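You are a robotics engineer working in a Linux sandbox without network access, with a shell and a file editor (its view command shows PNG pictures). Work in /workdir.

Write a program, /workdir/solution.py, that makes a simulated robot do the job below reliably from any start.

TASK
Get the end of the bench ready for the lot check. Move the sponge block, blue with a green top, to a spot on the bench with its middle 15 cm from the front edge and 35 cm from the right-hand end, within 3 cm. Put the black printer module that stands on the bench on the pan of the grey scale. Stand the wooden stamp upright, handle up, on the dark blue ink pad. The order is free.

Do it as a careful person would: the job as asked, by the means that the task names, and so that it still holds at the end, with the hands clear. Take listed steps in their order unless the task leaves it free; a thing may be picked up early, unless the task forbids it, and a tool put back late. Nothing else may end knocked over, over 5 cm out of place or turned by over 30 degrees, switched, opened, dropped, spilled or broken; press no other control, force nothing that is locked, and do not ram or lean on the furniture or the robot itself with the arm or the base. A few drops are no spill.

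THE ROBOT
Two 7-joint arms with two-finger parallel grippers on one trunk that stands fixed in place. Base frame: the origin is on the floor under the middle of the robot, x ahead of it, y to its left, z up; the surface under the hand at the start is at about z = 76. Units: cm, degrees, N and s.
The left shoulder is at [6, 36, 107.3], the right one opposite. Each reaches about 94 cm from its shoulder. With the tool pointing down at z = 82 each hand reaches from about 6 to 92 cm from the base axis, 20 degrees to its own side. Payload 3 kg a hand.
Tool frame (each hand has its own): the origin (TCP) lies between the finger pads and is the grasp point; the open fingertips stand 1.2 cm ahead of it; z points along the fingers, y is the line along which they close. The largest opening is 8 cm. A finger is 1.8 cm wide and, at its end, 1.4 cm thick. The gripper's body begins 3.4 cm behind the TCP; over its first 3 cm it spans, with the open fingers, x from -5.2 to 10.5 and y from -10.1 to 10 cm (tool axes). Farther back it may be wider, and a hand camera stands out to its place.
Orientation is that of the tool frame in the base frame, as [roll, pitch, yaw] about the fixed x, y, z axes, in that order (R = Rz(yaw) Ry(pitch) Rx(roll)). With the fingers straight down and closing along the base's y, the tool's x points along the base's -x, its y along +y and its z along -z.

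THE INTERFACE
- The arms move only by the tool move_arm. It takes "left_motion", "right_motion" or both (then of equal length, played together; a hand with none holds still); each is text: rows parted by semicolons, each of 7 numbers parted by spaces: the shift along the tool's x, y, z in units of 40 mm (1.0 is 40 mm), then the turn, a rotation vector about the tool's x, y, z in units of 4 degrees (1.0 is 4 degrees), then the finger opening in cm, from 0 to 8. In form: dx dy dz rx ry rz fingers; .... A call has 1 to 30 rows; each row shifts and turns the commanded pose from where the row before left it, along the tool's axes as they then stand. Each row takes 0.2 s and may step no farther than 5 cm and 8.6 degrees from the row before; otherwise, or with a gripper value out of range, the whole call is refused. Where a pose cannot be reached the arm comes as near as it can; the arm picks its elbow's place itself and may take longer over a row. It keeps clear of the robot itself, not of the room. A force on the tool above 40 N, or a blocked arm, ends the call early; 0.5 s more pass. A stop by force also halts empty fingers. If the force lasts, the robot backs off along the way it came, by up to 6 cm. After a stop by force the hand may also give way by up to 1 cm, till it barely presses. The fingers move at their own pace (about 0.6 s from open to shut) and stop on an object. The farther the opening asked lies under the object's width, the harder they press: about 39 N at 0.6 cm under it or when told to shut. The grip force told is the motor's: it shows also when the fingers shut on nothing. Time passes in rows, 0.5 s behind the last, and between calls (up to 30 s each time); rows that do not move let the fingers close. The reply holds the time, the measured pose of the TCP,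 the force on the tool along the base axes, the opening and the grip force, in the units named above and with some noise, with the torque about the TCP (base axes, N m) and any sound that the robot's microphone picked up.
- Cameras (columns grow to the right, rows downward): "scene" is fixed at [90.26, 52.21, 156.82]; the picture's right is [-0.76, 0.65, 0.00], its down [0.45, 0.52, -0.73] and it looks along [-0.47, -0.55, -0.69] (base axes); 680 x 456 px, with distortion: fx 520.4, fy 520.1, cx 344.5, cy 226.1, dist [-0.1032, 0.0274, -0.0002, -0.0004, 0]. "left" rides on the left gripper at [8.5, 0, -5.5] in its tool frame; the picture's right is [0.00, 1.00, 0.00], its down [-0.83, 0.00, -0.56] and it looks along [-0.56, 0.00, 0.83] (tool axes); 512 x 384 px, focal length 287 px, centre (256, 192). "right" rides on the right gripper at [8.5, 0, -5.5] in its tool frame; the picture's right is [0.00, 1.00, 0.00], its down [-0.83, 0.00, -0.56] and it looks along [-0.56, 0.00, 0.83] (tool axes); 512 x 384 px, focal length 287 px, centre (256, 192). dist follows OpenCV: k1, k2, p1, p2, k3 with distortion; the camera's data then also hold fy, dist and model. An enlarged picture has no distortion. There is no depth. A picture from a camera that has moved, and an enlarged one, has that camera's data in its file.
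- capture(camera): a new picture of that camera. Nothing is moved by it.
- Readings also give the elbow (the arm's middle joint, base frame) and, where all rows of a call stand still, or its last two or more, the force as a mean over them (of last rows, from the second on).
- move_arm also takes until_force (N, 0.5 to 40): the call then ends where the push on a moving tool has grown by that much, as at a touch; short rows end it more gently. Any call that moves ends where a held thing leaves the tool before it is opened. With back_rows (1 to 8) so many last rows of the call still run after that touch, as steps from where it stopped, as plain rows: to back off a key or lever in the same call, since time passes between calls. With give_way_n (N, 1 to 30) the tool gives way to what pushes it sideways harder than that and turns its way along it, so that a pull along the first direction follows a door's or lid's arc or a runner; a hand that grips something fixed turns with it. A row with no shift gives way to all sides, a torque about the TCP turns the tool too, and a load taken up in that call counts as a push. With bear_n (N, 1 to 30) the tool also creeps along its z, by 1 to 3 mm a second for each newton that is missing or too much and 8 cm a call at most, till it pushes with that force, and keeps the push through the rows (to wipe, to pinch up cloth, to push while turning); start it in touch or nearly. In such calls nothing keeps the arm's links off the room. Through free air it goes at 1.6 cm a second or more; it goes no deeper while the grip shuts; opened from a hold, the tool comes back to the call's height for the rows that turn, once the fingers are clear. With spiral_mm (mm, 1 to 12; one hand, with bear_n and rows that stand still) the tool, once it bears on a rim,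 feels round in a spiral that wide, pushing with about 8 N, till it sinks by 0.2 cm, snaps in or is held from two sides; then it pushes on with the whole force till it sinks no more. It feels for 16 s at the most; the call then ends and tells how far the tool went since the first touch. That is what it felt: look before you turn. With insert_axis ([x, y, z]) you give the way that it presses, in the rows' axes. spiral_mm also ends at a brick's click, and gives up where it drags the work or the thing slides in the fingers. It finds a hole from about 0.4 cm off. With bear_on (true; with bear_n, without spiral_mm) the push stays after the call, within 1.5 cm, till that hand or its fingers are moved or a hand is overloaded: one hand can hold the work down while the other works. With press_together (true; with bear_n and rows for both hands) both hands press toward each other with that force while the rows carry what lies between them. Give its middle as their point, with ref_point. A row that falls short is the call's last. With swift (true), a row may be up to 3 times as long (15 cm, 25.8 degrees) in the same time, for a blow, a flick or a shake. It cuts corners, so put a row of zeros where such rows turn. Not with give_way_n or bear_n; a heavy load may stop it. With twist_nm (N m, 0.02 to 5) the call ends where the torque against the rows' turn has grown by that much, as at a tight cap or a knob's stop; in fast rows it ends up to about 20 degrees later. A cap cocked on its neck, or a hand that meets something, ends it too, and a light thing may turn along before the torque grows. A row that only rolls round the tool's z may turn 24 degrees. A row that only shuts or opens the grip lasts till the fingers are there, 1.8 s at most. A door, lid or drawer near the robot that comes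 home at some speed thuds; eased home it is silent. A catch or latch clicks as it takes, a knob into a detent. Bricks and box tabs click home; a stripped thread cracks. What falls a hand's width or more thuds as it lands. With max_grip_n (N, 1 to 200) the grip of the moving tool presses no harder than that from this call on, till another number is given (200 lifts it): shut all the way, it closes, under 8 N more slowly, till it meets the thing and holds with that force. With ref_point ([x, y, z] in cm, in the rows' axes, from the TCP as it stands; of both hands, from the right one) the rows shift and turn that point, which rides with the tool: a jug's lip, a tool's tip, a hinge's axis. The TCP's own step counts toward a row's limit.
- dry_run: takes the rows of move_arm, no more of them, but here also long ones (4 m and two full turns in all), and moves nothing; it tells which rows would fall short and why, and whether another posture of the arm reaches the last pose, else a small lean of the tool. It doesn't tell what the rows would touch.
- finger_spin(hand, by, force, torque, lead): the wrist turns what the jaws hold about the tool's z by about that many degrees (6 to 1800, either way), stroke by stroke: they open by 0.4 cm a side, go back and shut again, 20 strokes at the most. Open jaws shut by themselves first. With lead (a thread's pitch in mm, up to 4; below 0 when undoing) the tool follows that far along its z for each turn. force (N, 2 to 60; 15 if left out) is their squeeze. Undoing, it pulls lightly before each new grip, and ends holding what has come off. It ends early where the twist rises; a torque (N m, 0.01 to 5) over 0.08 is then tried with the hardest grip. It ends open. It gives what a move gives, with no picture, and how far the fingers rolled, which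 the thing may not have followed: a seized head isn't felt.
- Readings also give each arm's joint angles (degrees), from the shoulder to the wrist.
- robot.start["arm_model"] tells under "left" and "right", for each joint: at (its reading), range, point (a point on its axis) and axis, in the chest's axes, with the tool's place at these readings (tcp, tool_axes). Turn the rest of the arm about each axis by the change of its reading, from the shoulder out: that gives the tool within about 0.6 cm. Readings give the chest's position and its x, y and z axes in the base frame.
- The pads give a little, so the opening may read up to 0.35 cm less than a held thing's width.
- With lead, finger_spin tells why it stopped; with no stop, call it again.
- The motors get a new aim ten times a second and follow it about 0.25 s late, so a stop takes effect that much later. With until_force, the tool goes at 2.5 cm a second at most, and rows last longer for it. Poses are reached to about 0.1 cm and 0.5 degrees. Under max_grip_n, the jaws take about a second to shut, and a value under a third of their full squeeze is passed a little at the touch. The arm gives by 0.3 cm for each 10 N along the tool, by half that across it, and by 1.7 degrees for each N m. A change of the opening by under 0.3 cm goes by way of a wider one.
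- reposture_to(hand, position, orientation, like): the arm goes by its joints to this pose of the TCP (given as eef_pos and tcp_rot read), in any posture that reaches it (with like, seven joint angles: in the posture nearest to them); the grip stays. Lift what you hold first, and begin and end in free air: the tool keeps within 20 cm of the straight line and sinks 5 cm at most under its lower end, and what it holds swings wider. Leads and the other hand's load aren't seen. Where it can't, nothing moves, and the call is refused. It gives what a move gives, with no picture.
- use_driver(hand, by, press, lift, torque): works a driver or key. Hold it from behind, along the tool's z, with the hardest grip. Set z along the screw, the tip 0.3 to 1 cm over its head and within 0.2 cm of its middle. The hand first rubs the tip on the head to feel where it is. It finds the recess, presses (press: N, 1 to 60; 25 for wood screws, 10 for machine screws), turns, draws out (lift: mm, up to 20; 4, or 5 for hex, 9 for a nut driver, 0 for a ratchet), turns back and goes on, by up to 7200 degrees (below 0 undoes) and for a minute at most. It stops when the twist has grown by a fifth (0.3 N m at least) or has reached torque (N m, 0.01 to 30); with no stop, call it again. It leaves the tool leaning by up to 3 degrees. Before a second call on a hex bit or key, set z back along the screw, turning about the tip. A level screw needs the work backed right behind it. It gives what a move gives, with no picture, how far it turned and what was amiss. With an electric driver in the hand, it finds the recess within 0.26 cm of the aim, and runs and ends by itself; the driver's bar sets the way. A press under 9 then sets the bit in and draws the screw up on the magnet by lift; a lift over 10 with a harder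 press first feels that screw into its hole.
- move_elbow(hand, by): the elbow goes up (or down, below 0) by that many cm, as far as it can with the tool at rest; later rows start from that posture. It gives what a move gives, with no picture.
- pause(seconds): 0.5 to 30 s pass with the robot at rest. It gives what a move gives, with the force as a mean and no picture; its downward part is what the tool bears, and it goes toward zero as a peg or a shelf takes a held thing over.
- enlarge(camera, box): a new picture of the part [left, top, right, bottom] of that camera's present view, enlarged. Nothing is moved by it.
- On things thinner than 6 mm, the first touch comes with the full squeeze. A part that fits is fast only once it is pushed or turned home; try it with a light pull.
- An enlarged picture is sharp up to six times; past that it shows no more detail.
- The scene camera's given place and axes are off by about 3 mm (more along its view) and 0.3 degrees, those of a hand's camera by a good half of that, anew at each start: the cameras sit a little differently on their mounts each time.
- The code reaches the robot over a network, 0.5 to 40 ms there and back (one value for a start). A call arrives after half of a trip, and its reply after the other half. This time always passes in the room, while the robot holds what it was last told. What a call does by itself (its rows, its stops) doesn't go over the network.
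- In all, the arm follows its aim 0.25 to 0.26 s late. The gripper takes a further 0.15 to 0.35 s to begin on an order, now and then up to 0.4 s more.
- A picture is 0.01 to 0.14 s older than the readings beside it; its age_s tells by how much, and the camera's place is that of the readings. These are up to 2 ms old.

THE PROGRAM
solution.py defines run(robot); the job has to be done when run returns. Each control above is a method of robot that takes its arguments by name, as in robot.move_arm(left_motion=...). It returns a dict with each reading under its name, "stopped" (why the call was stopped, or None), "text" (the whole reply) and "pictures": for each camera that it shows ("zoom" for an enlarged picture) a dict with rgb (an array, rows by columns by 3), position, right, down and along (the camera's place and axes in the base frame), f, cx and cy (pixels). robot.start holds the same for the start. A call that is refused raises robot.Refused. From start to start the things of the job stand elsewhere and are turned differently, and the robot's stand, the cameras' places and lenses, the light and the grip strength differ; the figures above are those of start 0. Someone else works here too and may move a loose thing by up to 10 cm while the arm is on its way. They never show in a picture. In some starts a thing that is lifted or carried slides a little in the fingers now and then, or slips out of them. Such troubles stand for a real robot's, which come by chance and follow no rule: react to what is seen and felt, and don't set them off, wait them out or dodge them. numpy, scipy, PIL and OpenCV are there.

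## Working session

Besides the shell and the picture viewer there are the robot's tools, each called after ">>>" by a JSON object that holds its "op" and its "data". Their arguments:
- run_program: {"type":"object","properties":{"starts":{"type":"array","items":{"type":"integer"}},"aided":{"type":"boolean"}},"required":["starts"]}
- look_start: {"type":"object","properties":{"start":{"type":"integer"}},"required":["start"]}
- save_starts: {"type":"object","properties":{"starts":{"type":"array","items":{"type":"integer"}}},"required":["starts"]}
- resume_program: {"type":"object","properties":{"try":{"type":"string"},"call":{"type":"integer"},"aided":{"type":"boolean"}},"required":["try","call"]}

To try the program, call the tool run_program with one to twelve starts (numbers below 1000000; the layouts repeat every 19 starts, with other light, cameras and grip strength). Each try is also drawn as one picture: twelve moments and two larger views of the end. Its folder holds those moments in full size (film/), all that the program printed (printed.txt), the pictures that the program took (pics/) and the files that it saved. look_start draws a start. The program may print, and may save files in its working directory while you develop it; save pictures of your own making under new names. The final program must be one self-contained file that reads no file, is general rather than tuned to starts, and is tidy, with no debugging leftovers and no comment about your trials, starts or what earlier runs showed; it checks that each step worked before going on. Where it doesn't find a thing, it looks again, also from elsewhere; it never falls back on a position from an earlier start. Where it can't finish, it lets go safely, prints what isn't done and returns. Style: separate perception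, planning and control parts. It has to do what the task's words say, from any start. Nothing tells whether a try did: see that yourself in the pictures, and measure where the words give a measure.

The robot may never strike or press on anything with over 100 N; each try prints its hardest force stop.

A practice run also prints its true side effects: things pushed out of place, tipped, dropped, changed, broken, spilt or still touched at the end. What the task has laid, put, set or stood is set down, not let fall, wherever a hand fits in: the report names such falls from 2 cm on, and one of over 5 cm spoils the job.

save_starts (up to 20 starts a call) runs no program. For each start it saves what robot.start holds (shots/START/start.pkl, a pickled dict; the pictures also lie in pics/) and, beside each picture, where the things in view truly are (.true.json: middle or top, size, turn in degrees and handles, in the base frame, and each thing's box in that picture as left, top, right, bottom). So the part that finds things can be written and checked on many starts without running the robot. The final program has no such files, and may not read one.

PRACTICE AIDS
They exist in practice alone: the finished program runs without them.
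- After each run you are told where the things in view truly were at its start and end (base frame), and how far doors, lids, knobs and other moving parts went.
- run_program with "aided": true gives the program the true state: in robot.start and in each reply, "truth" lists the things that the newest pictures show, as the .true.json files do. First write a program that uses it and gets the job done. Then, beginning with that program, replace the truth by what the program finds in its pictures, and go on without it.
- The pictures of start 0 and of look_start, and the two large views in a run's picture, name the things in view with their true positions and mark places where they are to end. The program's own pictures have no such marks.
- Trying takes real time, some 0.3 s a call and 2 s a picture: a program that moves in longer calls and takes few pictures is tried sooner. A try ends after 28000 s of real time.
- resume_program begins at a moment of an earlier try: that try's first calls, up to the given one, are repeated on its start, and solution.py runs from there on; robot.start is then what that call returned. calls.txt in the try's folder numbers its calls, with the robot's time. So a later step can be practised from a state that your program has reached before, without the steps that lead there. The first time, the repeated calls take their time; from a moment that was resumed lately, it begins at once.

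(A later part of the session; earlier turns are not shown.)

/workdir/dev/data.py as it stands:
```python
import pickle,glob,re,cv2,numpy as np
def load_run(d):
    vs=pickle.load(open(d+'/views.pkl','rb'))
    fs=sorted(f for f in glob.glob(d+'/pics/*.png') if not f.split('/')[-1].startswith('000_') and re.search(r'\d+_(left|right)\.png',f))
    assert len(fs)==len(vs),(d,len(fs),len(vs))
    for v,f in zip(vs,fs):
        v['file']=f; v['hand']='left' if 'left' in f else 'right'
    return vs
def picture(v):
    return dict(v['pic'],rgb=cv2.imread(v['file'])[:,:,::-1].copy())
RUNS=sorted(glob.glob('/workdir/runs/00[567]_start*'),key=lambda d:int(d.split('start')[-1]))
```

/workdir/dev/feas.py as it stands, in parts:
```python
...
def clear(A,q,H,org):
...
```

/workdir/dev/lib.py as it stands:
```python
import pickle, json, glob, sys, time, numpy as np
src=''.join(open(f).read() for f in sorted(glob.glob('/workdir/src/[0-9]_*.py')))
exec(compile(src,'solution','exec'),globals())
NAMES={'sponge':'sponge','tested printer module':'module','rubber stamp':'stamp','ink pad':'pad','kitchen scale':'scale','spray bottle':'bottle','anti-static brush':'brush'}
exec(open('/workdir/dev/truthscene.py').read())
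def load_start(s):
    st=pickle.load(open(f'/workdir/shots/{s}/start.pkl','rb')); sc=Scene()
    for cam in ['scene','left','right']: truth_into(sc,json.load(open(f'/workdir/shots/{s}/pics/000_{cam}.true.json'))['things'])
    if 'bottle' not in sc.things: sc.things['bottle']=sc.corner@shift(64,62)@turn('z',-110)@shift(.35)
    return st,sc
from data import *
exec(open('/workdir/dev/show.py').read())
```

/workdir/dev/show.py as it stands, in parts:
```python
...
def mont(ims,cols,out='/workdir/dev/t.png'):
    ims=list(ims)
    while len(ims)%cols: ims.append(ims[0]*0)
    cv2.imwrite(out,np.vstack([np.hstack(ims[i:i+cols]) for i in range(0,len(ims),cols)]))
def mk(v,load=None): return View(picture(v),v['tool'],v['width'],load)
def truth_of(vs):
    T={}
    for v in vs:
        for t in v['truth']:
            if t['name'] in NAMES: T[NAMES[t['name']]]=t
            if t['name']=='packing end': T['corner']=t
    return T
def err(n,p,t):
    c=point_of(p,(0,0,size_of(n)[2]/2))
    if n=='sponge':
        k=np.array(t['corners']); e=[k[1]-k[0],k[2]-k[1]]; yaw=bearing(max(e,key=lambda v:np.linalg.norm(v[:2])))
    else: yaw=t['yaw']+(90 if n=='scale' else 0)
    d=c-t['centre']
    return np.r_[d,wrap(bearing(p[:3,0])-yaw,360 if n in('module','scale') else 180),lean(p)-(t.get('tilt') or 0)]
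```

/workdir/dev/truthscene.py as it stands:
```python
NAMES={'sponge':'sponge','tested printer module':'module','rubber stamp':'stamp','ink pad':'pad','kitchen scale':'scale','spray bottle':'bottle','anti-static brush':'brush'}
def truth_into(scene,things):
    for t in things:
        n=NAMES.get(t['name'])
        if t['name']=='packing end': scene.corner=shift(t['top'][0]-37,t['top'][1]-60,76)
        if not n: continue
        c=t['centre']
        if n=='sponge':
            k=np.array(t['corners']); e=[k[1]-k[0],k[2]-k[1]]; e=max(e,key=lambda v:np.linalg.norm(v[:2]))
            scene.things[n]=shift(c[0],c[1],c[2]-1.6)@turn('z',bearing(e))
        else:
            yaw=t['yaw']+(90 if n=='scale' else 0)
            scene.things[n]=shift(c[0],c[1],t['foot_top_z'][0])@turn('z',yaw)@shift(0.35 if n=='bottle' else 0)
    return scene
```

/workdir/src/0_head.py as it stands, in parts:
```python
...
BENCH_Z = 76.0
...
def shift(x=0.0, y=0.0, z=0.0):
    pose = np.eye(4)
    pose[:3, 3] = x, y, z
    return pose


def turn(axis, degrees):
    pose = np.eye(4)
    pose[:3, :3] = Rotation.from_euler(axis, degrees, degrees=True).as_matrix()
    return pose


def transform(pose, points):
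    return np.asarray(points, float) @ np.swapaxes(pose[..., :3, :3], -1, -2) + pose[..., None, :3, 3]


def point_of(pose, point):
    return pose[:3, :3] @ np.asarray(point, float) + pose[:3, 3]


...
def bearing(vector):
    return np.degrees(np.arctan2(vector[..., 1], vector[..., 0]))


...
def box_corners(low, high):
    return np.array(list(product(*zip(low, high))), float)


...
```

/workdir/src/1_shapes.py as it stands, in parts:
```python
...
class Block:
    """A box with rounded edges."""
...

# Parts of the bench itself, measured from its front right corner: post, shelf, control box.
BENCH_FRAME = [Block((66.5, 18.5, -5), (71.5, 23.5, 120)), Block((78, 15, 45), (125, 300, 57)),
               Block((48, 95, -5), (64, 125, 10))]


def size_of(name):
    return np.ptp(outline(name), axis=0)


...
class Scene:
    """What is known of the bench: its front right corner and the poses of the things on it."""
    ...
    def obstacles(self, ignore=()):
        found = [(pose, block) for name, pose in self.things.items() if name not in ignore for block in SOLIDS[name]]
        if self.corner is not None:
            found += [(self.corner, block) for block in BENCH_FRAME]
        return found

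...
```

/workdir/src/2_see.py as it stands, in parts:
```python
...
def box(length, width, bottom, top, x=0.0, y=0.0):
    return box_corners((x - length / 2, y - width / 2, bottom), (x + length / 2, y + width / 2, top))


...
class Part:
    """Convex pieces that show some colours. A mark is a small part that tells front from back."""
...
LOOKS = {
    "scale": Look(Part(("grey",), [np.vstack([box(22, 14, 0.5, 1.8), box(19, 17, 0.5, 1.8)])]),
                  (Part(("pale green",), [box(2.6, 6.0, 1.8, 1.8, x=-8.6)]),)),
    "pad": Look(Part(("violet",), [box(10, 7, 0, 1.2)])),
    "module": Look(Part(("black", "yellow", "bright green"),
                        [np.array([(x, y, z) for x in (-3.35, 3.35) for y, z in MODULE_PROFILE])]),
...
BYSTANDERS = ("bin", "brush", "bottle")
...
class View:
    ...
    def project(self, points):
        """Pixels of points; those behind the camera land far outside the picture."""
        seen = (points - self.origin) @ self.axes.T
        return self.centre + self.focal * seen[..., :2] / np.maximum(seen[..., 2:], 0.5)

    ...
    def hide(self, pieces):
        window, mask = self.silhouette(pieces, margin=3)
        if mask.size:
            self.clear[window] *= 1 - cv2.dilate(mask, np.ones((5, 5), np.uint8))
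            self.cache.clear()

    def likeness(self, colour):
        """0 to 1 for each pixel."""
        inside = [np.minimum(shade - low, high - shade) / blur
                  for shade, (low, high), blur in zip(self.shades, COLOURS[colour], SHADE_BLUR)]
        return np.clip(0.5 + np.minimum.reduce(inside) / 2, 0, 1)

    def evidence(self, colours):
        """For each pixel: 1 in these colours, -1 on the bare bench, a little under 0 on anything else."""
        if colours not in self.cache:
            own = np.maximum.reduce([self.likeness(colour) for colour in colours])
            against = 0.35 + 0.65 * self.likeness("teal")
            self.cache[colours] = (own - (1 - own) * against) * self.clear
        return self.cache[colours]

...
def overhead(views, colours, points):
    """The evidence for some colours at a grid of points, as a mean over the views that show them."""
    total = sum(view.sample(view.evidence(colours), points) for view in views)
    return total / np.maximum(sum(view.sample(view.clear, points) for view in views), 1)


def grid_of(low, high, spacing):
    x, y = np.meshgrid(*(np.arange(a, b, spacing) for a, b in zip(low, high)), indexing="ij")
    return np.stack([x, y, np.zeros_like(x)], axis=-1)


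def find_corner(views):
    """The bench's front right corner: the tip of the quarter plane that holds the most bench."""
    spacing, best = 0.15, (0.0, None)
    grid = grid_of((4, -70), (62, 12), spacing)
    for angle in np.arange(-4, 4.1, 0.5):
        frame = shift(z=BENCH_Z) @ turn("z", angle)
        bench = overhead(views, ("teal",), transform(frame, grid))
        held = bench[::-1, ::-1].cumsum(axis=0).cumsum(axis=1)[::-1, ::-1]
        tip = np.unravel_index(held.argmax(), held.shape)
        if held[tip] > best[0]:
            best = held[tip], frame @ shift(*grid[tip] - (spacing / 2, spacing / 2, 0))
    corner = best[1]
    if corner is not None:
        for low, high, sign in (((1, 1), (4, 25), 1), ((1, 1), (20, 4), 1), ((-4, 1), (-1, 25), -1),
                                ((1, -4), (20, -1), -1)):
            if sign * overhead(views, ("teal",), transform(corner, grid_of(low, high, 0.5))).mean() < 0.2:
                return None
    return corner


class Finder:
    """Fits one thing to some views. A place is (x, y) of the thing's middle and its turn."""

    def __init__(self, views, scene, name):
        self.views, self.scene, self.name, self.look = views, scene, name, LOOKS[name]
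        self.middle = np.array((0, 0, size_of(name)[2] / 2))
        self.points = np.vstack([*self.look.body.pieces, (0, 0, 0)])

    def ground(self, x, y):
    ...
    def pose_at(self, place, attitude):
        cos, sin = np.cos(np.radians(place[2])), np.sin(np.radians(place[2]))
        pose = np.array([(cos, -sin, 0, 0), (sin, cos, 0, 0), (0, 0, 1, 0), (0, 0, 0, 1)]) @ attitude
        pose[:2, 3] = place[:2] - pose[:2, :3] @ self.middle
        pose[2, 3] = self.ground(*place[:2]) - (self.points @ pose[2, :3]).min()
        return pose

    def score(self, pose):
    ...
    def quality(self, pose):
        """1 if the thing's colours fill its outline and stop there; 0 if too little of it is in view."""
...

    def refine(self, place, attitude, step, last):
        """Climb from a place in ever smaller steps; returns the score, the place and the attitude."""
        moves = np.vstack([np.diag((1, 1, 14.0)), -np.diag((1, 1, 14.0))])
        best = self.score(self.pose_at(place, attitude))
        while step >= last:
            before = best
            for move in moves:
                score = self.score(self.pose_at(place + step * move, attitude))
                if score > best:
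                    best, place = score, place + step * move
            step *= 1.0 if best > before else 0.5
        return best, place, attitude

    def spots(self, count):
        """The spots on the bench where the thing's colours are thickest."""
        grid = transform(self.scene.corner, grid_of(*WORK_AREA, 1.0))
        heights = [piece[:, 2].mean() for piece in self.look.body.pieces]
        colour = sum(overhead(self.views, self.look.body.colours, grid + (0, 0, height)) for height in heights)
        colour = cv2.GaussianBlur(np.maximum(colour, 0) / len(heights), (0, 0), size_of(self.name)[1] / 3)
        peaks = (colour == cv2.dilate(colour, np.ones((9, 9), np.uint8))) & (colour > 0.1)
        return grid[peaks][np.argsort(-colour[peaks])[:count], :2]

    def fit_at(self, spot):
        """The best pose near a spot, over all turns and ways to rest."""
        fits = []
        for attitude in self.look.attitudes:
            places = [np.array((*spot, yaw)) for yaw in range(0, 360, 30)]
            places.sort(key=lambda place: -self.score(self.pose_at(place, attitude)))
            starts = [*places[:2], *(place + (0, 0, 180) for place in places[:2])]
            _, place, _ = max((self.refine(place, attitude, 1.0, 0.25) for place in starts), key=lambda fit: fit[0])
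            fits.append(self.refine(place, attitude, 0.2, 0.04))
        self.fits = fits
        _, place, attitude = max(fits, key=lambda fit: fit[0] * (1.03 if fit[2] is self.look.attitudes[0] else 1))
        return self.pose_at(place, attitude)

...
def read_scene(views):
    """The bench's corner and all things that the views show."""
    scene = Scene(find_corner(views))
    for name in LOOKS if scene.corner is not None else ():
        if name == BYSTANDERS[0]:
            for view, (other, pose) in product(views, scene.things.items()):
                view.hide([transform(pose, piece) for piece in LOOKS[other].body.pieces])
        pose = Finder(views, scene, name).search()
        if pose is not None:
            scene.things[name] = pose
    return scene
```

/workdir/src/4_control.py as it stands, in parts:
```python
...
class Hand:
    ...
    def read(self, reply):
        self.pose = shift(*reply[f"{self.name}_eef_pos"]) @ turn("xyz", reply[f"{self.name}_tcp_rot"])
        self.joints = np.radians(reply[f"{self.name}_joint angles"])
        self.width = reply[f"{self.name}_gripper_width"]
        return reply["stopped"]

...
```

View /workdir/dev/t.png

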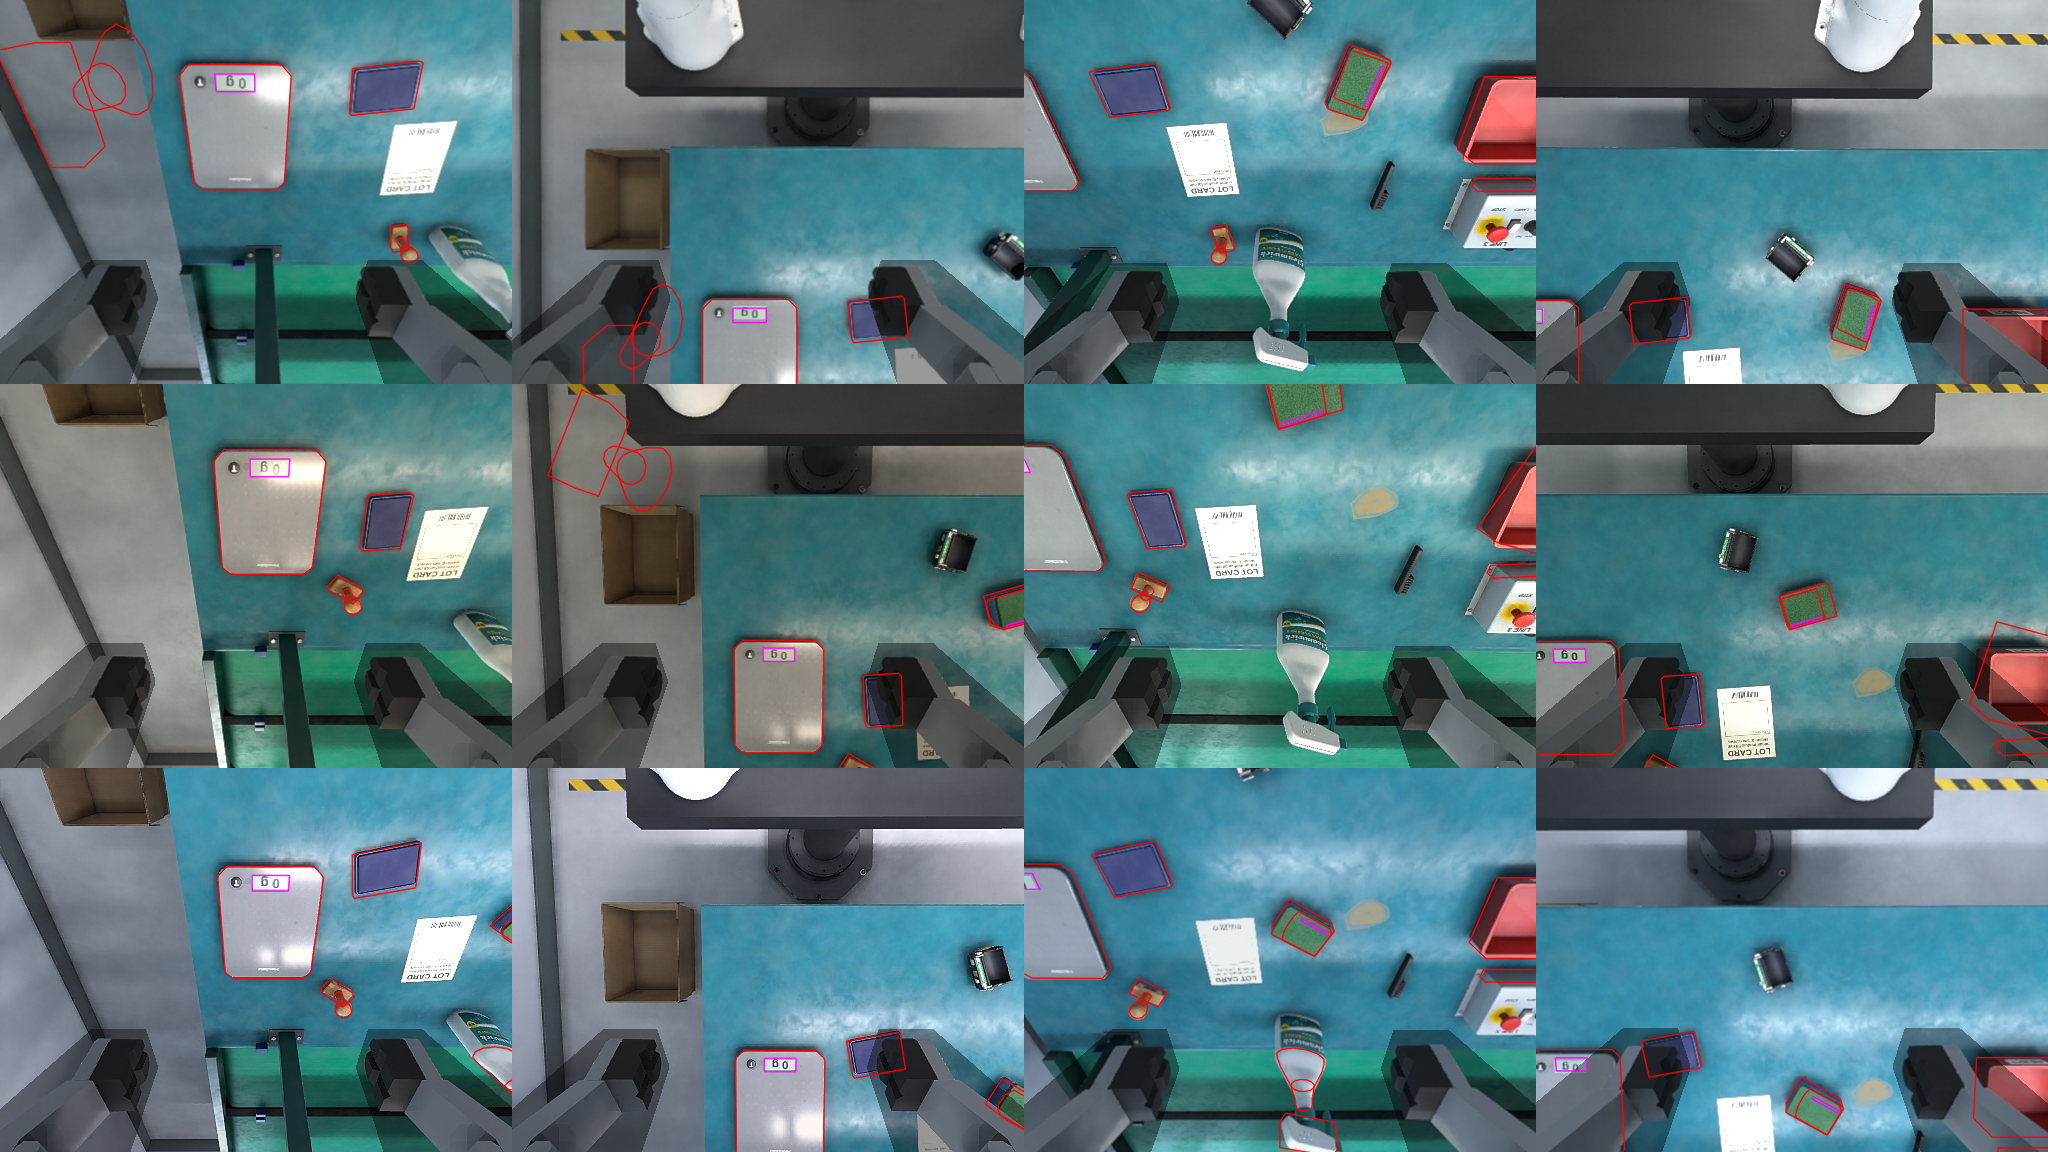

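```bash
cd /workdir; python - <<'E'
s=open('src/1_shapes.py').read()
s=s.replace('''# Parts of the bench itself, measured from its front right corner: post, shelf, control box.
BENCH_FRAME = [Block((66.5, 18.5, -5), (71.5, 23.5, 120)), Block((78, 15, 45), (125, 300, 57)),
               Block((48, 95, -5), (64, 125, 10))]
''','''# Parts of the bench itself, measured from its front right corner.
POST = Block((66.5, 18.5, 0), (71.5, 23.5, 120))
SHELF = Block((78, 15, 45), (125, 300, 57))
CONTROL_BOX = Block((48, 94, 0), (64, 125, 10))
''').replace("for block in BENCH_FRAME]","for block in (POST, SHELF, CONTROL_BOX)]")
open('src/1_shapes.py','w').write(s)
s=open('src/2_see.py').read()
a=s.index('def find_corner'); b=s.index('class Finder')
s=s[:a]+'''def climb(score, place, moves, step, last):
    """Raise a score by the given moves, in ever smaller steps; returns the score and the place."""
    best = score(place)
    while step >= last:
        before = best
        for move in (*moves, *-moves):
            value = score(place + step * move)
            if value > best:
                best, place = value, place + step * move
        step *= 1.0 if best > before else 0.5
    return best, place


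def find_corner(views):
    """The bench's front right corner, or None. It is first taken as the tip of the quarter plane
    that holds the most bench, then fitted to the two edges."""
    grid = grid_of((4, -70), (62, 12), 0.5)
    held = overhead(views, ("teal",), grid + (0, 0, BENCH_Z))[::-1, ::-1].cumsum(axis=0).cumsum(axis=1)[::-1, ::-1]
    tip = grid[np.unravel_index(held.argmax(), held.shape)]
    front, end = grid_of((0.1, 2), (2.5, 70), 0.2), grid_of((2, 0.1), (35, 2.5), 0.2)

    def frame(place):
        return shift(*place[:2], BENCH_Z) @ turn("z", place[2])

    def contrasts(place):
        return [overhead(views, ("teal",), transform(frame(place), band)).mean()
                - overhead(views, ("teal",), transform(frame(place), band * mirror)).mean()
                for band, mirror in ((front, (-1, 1, 1)), (end, (1, -1, 1)))]

    _, place = climb(lambda place: sum(contrasts(place)), tip, np.eye(3), 1.0, 0.03)
    return frame(place) if min(contrasts(place)) > 0.6 else None


'''+s[b:]
a=s.index('    def refine(self'); b=s.index('    def spots(')
s=s[:a]+'''    def refine(self, place, attitude, step, last):
        return climb(lambda place: self.score(self.pose_at(place, attitude)), place, np.diag((1, 1, 14)), step, last)

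'''+s[b:]
s=s.replace('''            _, place, _ = max((self.refine(place, attitude, 1.0, 0.25) for place in starts), key=lambda fit: fit[0])
            fits.append(self.refine(place, attitude, 0.2, 0.04))''','''            _, place = max((self.refine(place, attitude, 1.0, 0.25) for place in starts), key=lambda fit: fit[0])
            fits.append((*self.refine(place, attitude, 0.2, 0.04), attitude))''')
s=s.replace('Part(("black", "yellow", "bright green"),','Part(("black", "yellow"),')
s=s.replace('''    def likeness(self''','''    def keep_to_bench(self, corner):
        """Hide the floor, the robot and the bench's control box."""
        rows, columns = np.indices(self.clear.shape)
        rays = np.stack([columns - self.centre[0], rows - self.centre[1], np.full(rows.shape, self.focal)], -1) @ self.axes
        ground = self.origin + rays * (BENCH_Z - self.origin[2]) / np.minimum(rays[..., 2:], -1.0)
        self.clear *= (transform(np.linalg.inv(corner), ground)[..., :2] > 0).all(axis=-1)
        self.hide([transform(corner, box_corners(CONTROL_BOX.low, CONTROL_BOX.high))])
        self.cache.clear()

    def likeness(self''')
s=s.replace('''    for name in LOOKS if scene.corner is not None else ():
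''','''    if scene.corner is None:
        return scene
    for view in views:
        view.keep_to_bench(scene.corner)
    for name in LOOKS:
''')
open('src/2_see.py','w').write(s)
E
cat > dev/tsurvey.py <<'E'
import sys; sys.path.insert(0,'dev')
from lib import *
cv2.setNumThreads(1)
def one(d):
    vs=load_run(d); idx=[i for i,v in enumerate(vs) if v['where']=='survey'][::4]; out=[]
    for i in idx:
        g=vs[i:i+4]; views=[mk(v) for v in g]; t=time.time(); sc=read_scene(views); dt=time.time()-t; T=truth_of(g)
        if sc.corner is None: out.append((d,i,'corner',None,None,0)); continue
        c=np.array(T['corner']['top'])-(37,60,0)
        T.setdefault('bottle',dict(centre=c+(64,62,13.5),yaw=-110)); T.setdefault('brush',dict(centre=c+(49.9,82.3,1),yaw=-10)); T['bin']=dict(centre=c+(35.5,101,2.75),yaw=90)
        out.append((d,i,'corner',np.r_[sc.corner[:3,3]-c,bearing(sc.corner[:3,0]),0],1,dt))
        for n in LOOKS:
            p=sc.things.get(n)
            if p is None or n not in T: out.append((d,i,n,None,None,0)); continue
            vv=[mk(v) for v in g]; [v.keep_to_bench(sc.corner) for v in vv]
            out.append((d,i,n,err(n,p,T[n]),Finder(vv,sc,n).quality(p),0))
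    return out
if __name__=='__main__':
    from multiprocessing import Pool
    R=sum(Pool(2).map(one,sys.argv[1:] or RUNS),[])
    print('time',np.mean([r[5] for r in R if r[2]=='corner']))
    for n in ['corner',*LOOKS]:
        rs=[r for r in R if r[2]==n]; ok=[r for r in rs if r[3] is not None]; E=np.array([r[3] for r in ok])
        print(n,len(ok),'/',len(rs),'median',np.median(E,0).round(2),'p90',np.percentile(abs(E),90,0).round(2),'q',np.percentile([r[4] for r in ok],[0,10,50]).round(2))
        bad=[r for r in rs if r[3] is None or np.linalg.norm(r[3][:3])>(3 if n=='bin' else 1) or abs(r[3][3])>(25 if n in BYSTANDERS else 10) or abs(r[3][4])>8]
        for r in bad[:10]: print('     ',r[0].split('/')[-1],r[1],None if r[3] is None else r[3].round(1),r[4] and round(r[4],2))
        if len(bad)>10: print('     ...',len(bad))
E
OMP_NUM_THREADS=1 OPENBLAS_NUM_THREADS=1 python dev/tsurvey.py
```

```text
time 1.6506407580724576
corner 82 / 82 median [ 0.   -0.14  0.    0.09  0.  ] p90 [0.4  0.41 0.   0.25 0.  ] q [1. 1. 1.]
scale 82 / 82 median [ 0.02 -0.05  0.    0.    0.  ] p90 [0.25 0.24 0.   0.   0.  ] q [0.71 0.76 0.81]
pad 67 / 82 median [-0.03 -0.05  0.   -0.1   0.  ] p90 [0.29 0.31 0.   2.   0.  ] q [0.3  0.66 0.73]
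      005_start0 27 None None
      006_start1 27 None None
      006_start2 27 None None
      006_start3 27 None None
      006_start12 47 None None
      006_start13 35 None None
      006_start16 27 None None
      007_start23 27 None None
      007_start24 27 None None
      007_start25 27 None None
     ... 15
module 82 / 82 median [-0.21 -0.06 -0.    0.25  0.  ] p90 [  1.26   0.36   0.21 137.58  31.  ] q [0.47 0.5  0.58]
      006_start1 9 [  -2.8   -0.     0.2 -179.4   31. ] 0.56
      006_start1 18 [-2.5e+00 -1.0e-01  2.0e-01 -1.8e+02  3.1e+01] 0.59
      006_start1 27 [  -2.7    0.     0.2 -178.7   31. ] 0.55
      006_start2 0 [-0.6 -0.4  0.2  0.5 31. ] 0.72
      006_start2 9 [ -2.6  -0.4   1.  152.2  90. ] 0.7
      006_start2 18 [ -2.9  -0.7   0.2 168.8  31. ] 0.52
      006_start2 27 [ -2.9  -0.7   0.2 165.9  31. ] 0.54
      006_start3 9 [  -1.5    0.3    0.2 -175.8   31. ] 0.49
      006_start3 18 [ -1.2   0.4   0.2 177.2  31. ] 0.51
      006_start3 27 [ -1.3   0.4   0.2 178.3  31. ] 0.5
     ... 21
sponge 82 / 82 median [-0.12 -0.04  0.    0.    0.  ] p90 [0.36 0.32 0.   1.22 0.  ] q [0.78 0.81 0.86]
stamp 82 / 82 median [ 0.07 -0.03  0.    1.25  0.  ] p90 [0.36 0.31 1.2  9.16 0.  ] q [0.42 0.45 0.53]
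      005_start0 27 [ 0.3  0.  -1.2 -1.3  0. ] 0.55
      006_start1 27 [ 0.2 -0.1 -1.2  4.   0. ] 0.6
      006_start2 9 [-0.6  0.   0.  11.4  0. ] 0.56
      006_start2 27 [-0.2  0.4 -1.2  2.2  0. ] 0.59
      006_start3 27 [ 0.4 -0.1 -1.2 -2.7  0. ] 0.51
      006_start12 47 [ 0.1 -0.1 -1.2  1.6  0. ] 0.65
      006_start13 9 [-0.2  0.1  0.  21.1  0. ] 0.45
      006_start13 35 [ 0.1 -0.1 -1.2  7.7  0. ] 0.59
      006_start16 27 [ 0.3  0.1 -1.2 -1.   0. ] 0.59
      007_start23 27 [ 0.7 -0.2 -1.2  0.8  0. ] 0.61
     ... 20
bin 82 / 82 median [0.39 1.14 0.   0.   0.  ] p90 [ 2.48  1.92  0.   85.    0.  ] q [0.52 0.62 0.88]
      006_start2 0 [  2.5  -0.1   0.  -86.4   0. ] 0.64
      006_start2 9 [  2.3  -0.1   0.  -85.    0. ] 0.63
      006_start2 18 [  2.5   0.1   0.  -86.5   0. ] 0.63
      006_start2 27 [  2.5  -0.    0.  -85.7   0. ] 0.66
      006_start3 0 [  2.5  -0.2   0.  -85.    0. ] 0.64
      006_start3 9 [  2.4  -0.1   0.  -85.    0. ] 0.62
      006_start3 18 [  2.3  -0.2   0.  -82.2   0. ] 0.63
      006_start3 27 [  2.5  -0.2   0.  -85.    0. ] 0.62
      006_start12 0 [ 0.8 -0.2  0.  46.8  0. ] 0.52
      006_start12 8 [  2.8  -0.4   0.  -85.    0. ] 0.67
     ... 27
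brush 57 / 82 median [-2.153e+01  1.861e+01  5.000e-02 -8.000e+01  0.000e+00] p90 [2.174e+01 2.001e+01 5.000e-02 8.210e+01 0.000e+00] q [0.31 0.34 0.58]
      005_start0 0 [-21.5  19.4   0.  -79.3 -90. ] 0.79
      005_start0 9 [-21.5  18.6   0.  -80.7 -90. ] 0.85
      005_start0 18 [-21.6  20.    0.  -80.  -90. ] 0.73
      005_start0 27 [-21.4  20.1   0.  -80.  -90. ] 0.67
      006_start1 0 [-21.3  18.9   0.  -80.    0. ] 0.71
      006_start1 9 [-21.3  18.9   0.  -79.3   0. ] 0.5
      006_start1 18 [-21.3  18.7   0.  -80.    0. ] 0.71
      006_start1 27 [-21.2  18.6   0.  -80.    0. ] 0.52
      006_start2 0 [-21.8  18.3   0.  -80.    0. ] 0.63
      006_start2 9 [-21.8  18.3   0.  -80.    0. ] 0.63
     ... 82
bottle 81 / 82 median [-0.28 -0.43  1.55 -0.2   0.  ] p90 [0.49 0.64 1.55 6.5  0.  ] q [0.56 0.59 0.65]
      005_start0 0 [-0.3 -0.1  1.5  5.4  0. ] 0.65
      005_start0 9 [-0.4 -0.2  1.5  2.5  0. ] 0.65
      005_start0 18 [-0.3 -0.1  1.5  4.   0. ] 0.65
      005_start0 27 [-0.4 -0.3  1.5  3.2  0. ] 0.64
      006_start1 0 [-0.  -0.5  1.5 -5.8  0. ] 0.65
      006_start1 9 [ 0.  -0.4  1.5 -3.   0. ] 0.65
      006_start1 18 [-0.2 -0.5  1.5 -1.   0. ] 0.64
      006_start1 27 [-0.2 -0.6  1.5 -2.4  0. ] 0.64
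      006_start2 0 [-0.6 -0.3  1.5  4.7  0. ] 0.66
      006_start2 9 [-0.6 -0.2  1.5  4.   0. ] 0.66
     ... 82
```

```bash
cd /workdir; python - <<'E'
import sys; sys.path.insert(0,'dev')
from lib import *
def crop(v,n,p,cols,half=7):
    view=mk(v); rgb=picture(v)['rgb']; c=point_of(p,(0,0,size_of(n)[2]/2)); uv=view.project(c); r=int(half*view.focal/np.linalg.norm(c-view.origin))
    k=256/(2*r); M=np.array([[k,0,128-k*uv[0]],[0,k,128-k*uv[1]]])
    a=cv2.warpAffine(np.ascontiguousarray(rgb[:,:,::-1]),M,(256,256))
    for part in (LOOKS[n].body,*LOOKS[n].marks):
        for piece in part.pieces:
            q=view.project(transform(p,piece))@M[:,:2].T+M[:,2]; cv2.polylines(a,[cv2.convexHull((q*16).astype('i4'))],True,(0,0,255),1,cv2.LINE_AA,4)
    e=view.evidence(cols); b=cv2.warpAffine(cv2.cvtColor((127+127*e).astype('u1'),cv2.COLOR_GRAY2BGR),M,(256,256))
    if LOOKS[n].marks:
        m=cv2.warpAffine(view.likeness('bright green'),M,(256,256)); b[...,0]=b[...,0]*(1-m); b[...,2]=b[...,2]*(1-m); b[...,1]=np.maximum(b[...,1],255*m)
    return [a,b]
ims=[]
for d,items in [('runs/006_start2',[(2,'module'),(3,'module'),(4,'module'),(8,'module'),(-2,'module'),(-4,'module'),(2,'brush'),(0,'stamp'),(22,'stamp'),(26,'stamp'),(-2,'pad'),(13,'sponge')]),('runs/007_start24',[(2,'module'),(3,'module'),(4,'module'),(8,'module'),(-2,'module'),(-4,'module'),(2,'brush'),(0,'stamp'),(22,'stamp'),(26,'stamp'),(-2,'pad'),(13,'sponge')])]:
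    vs=load_run(d)
    for i,n in items:
        sc=Scene()
        for v in vs[:4]+vs[:(i%len(vs))+1]: truth_into(sc,v['truth'])
        sc.things['brush']=sc.corner@shift(49.9,82.3)@turn('z',-10)
        ims+=crop(vs[i],n,sc.things[n],LOOKS[n].body.colours)
mont(ims,8)
E
```

```text
(no output)
```

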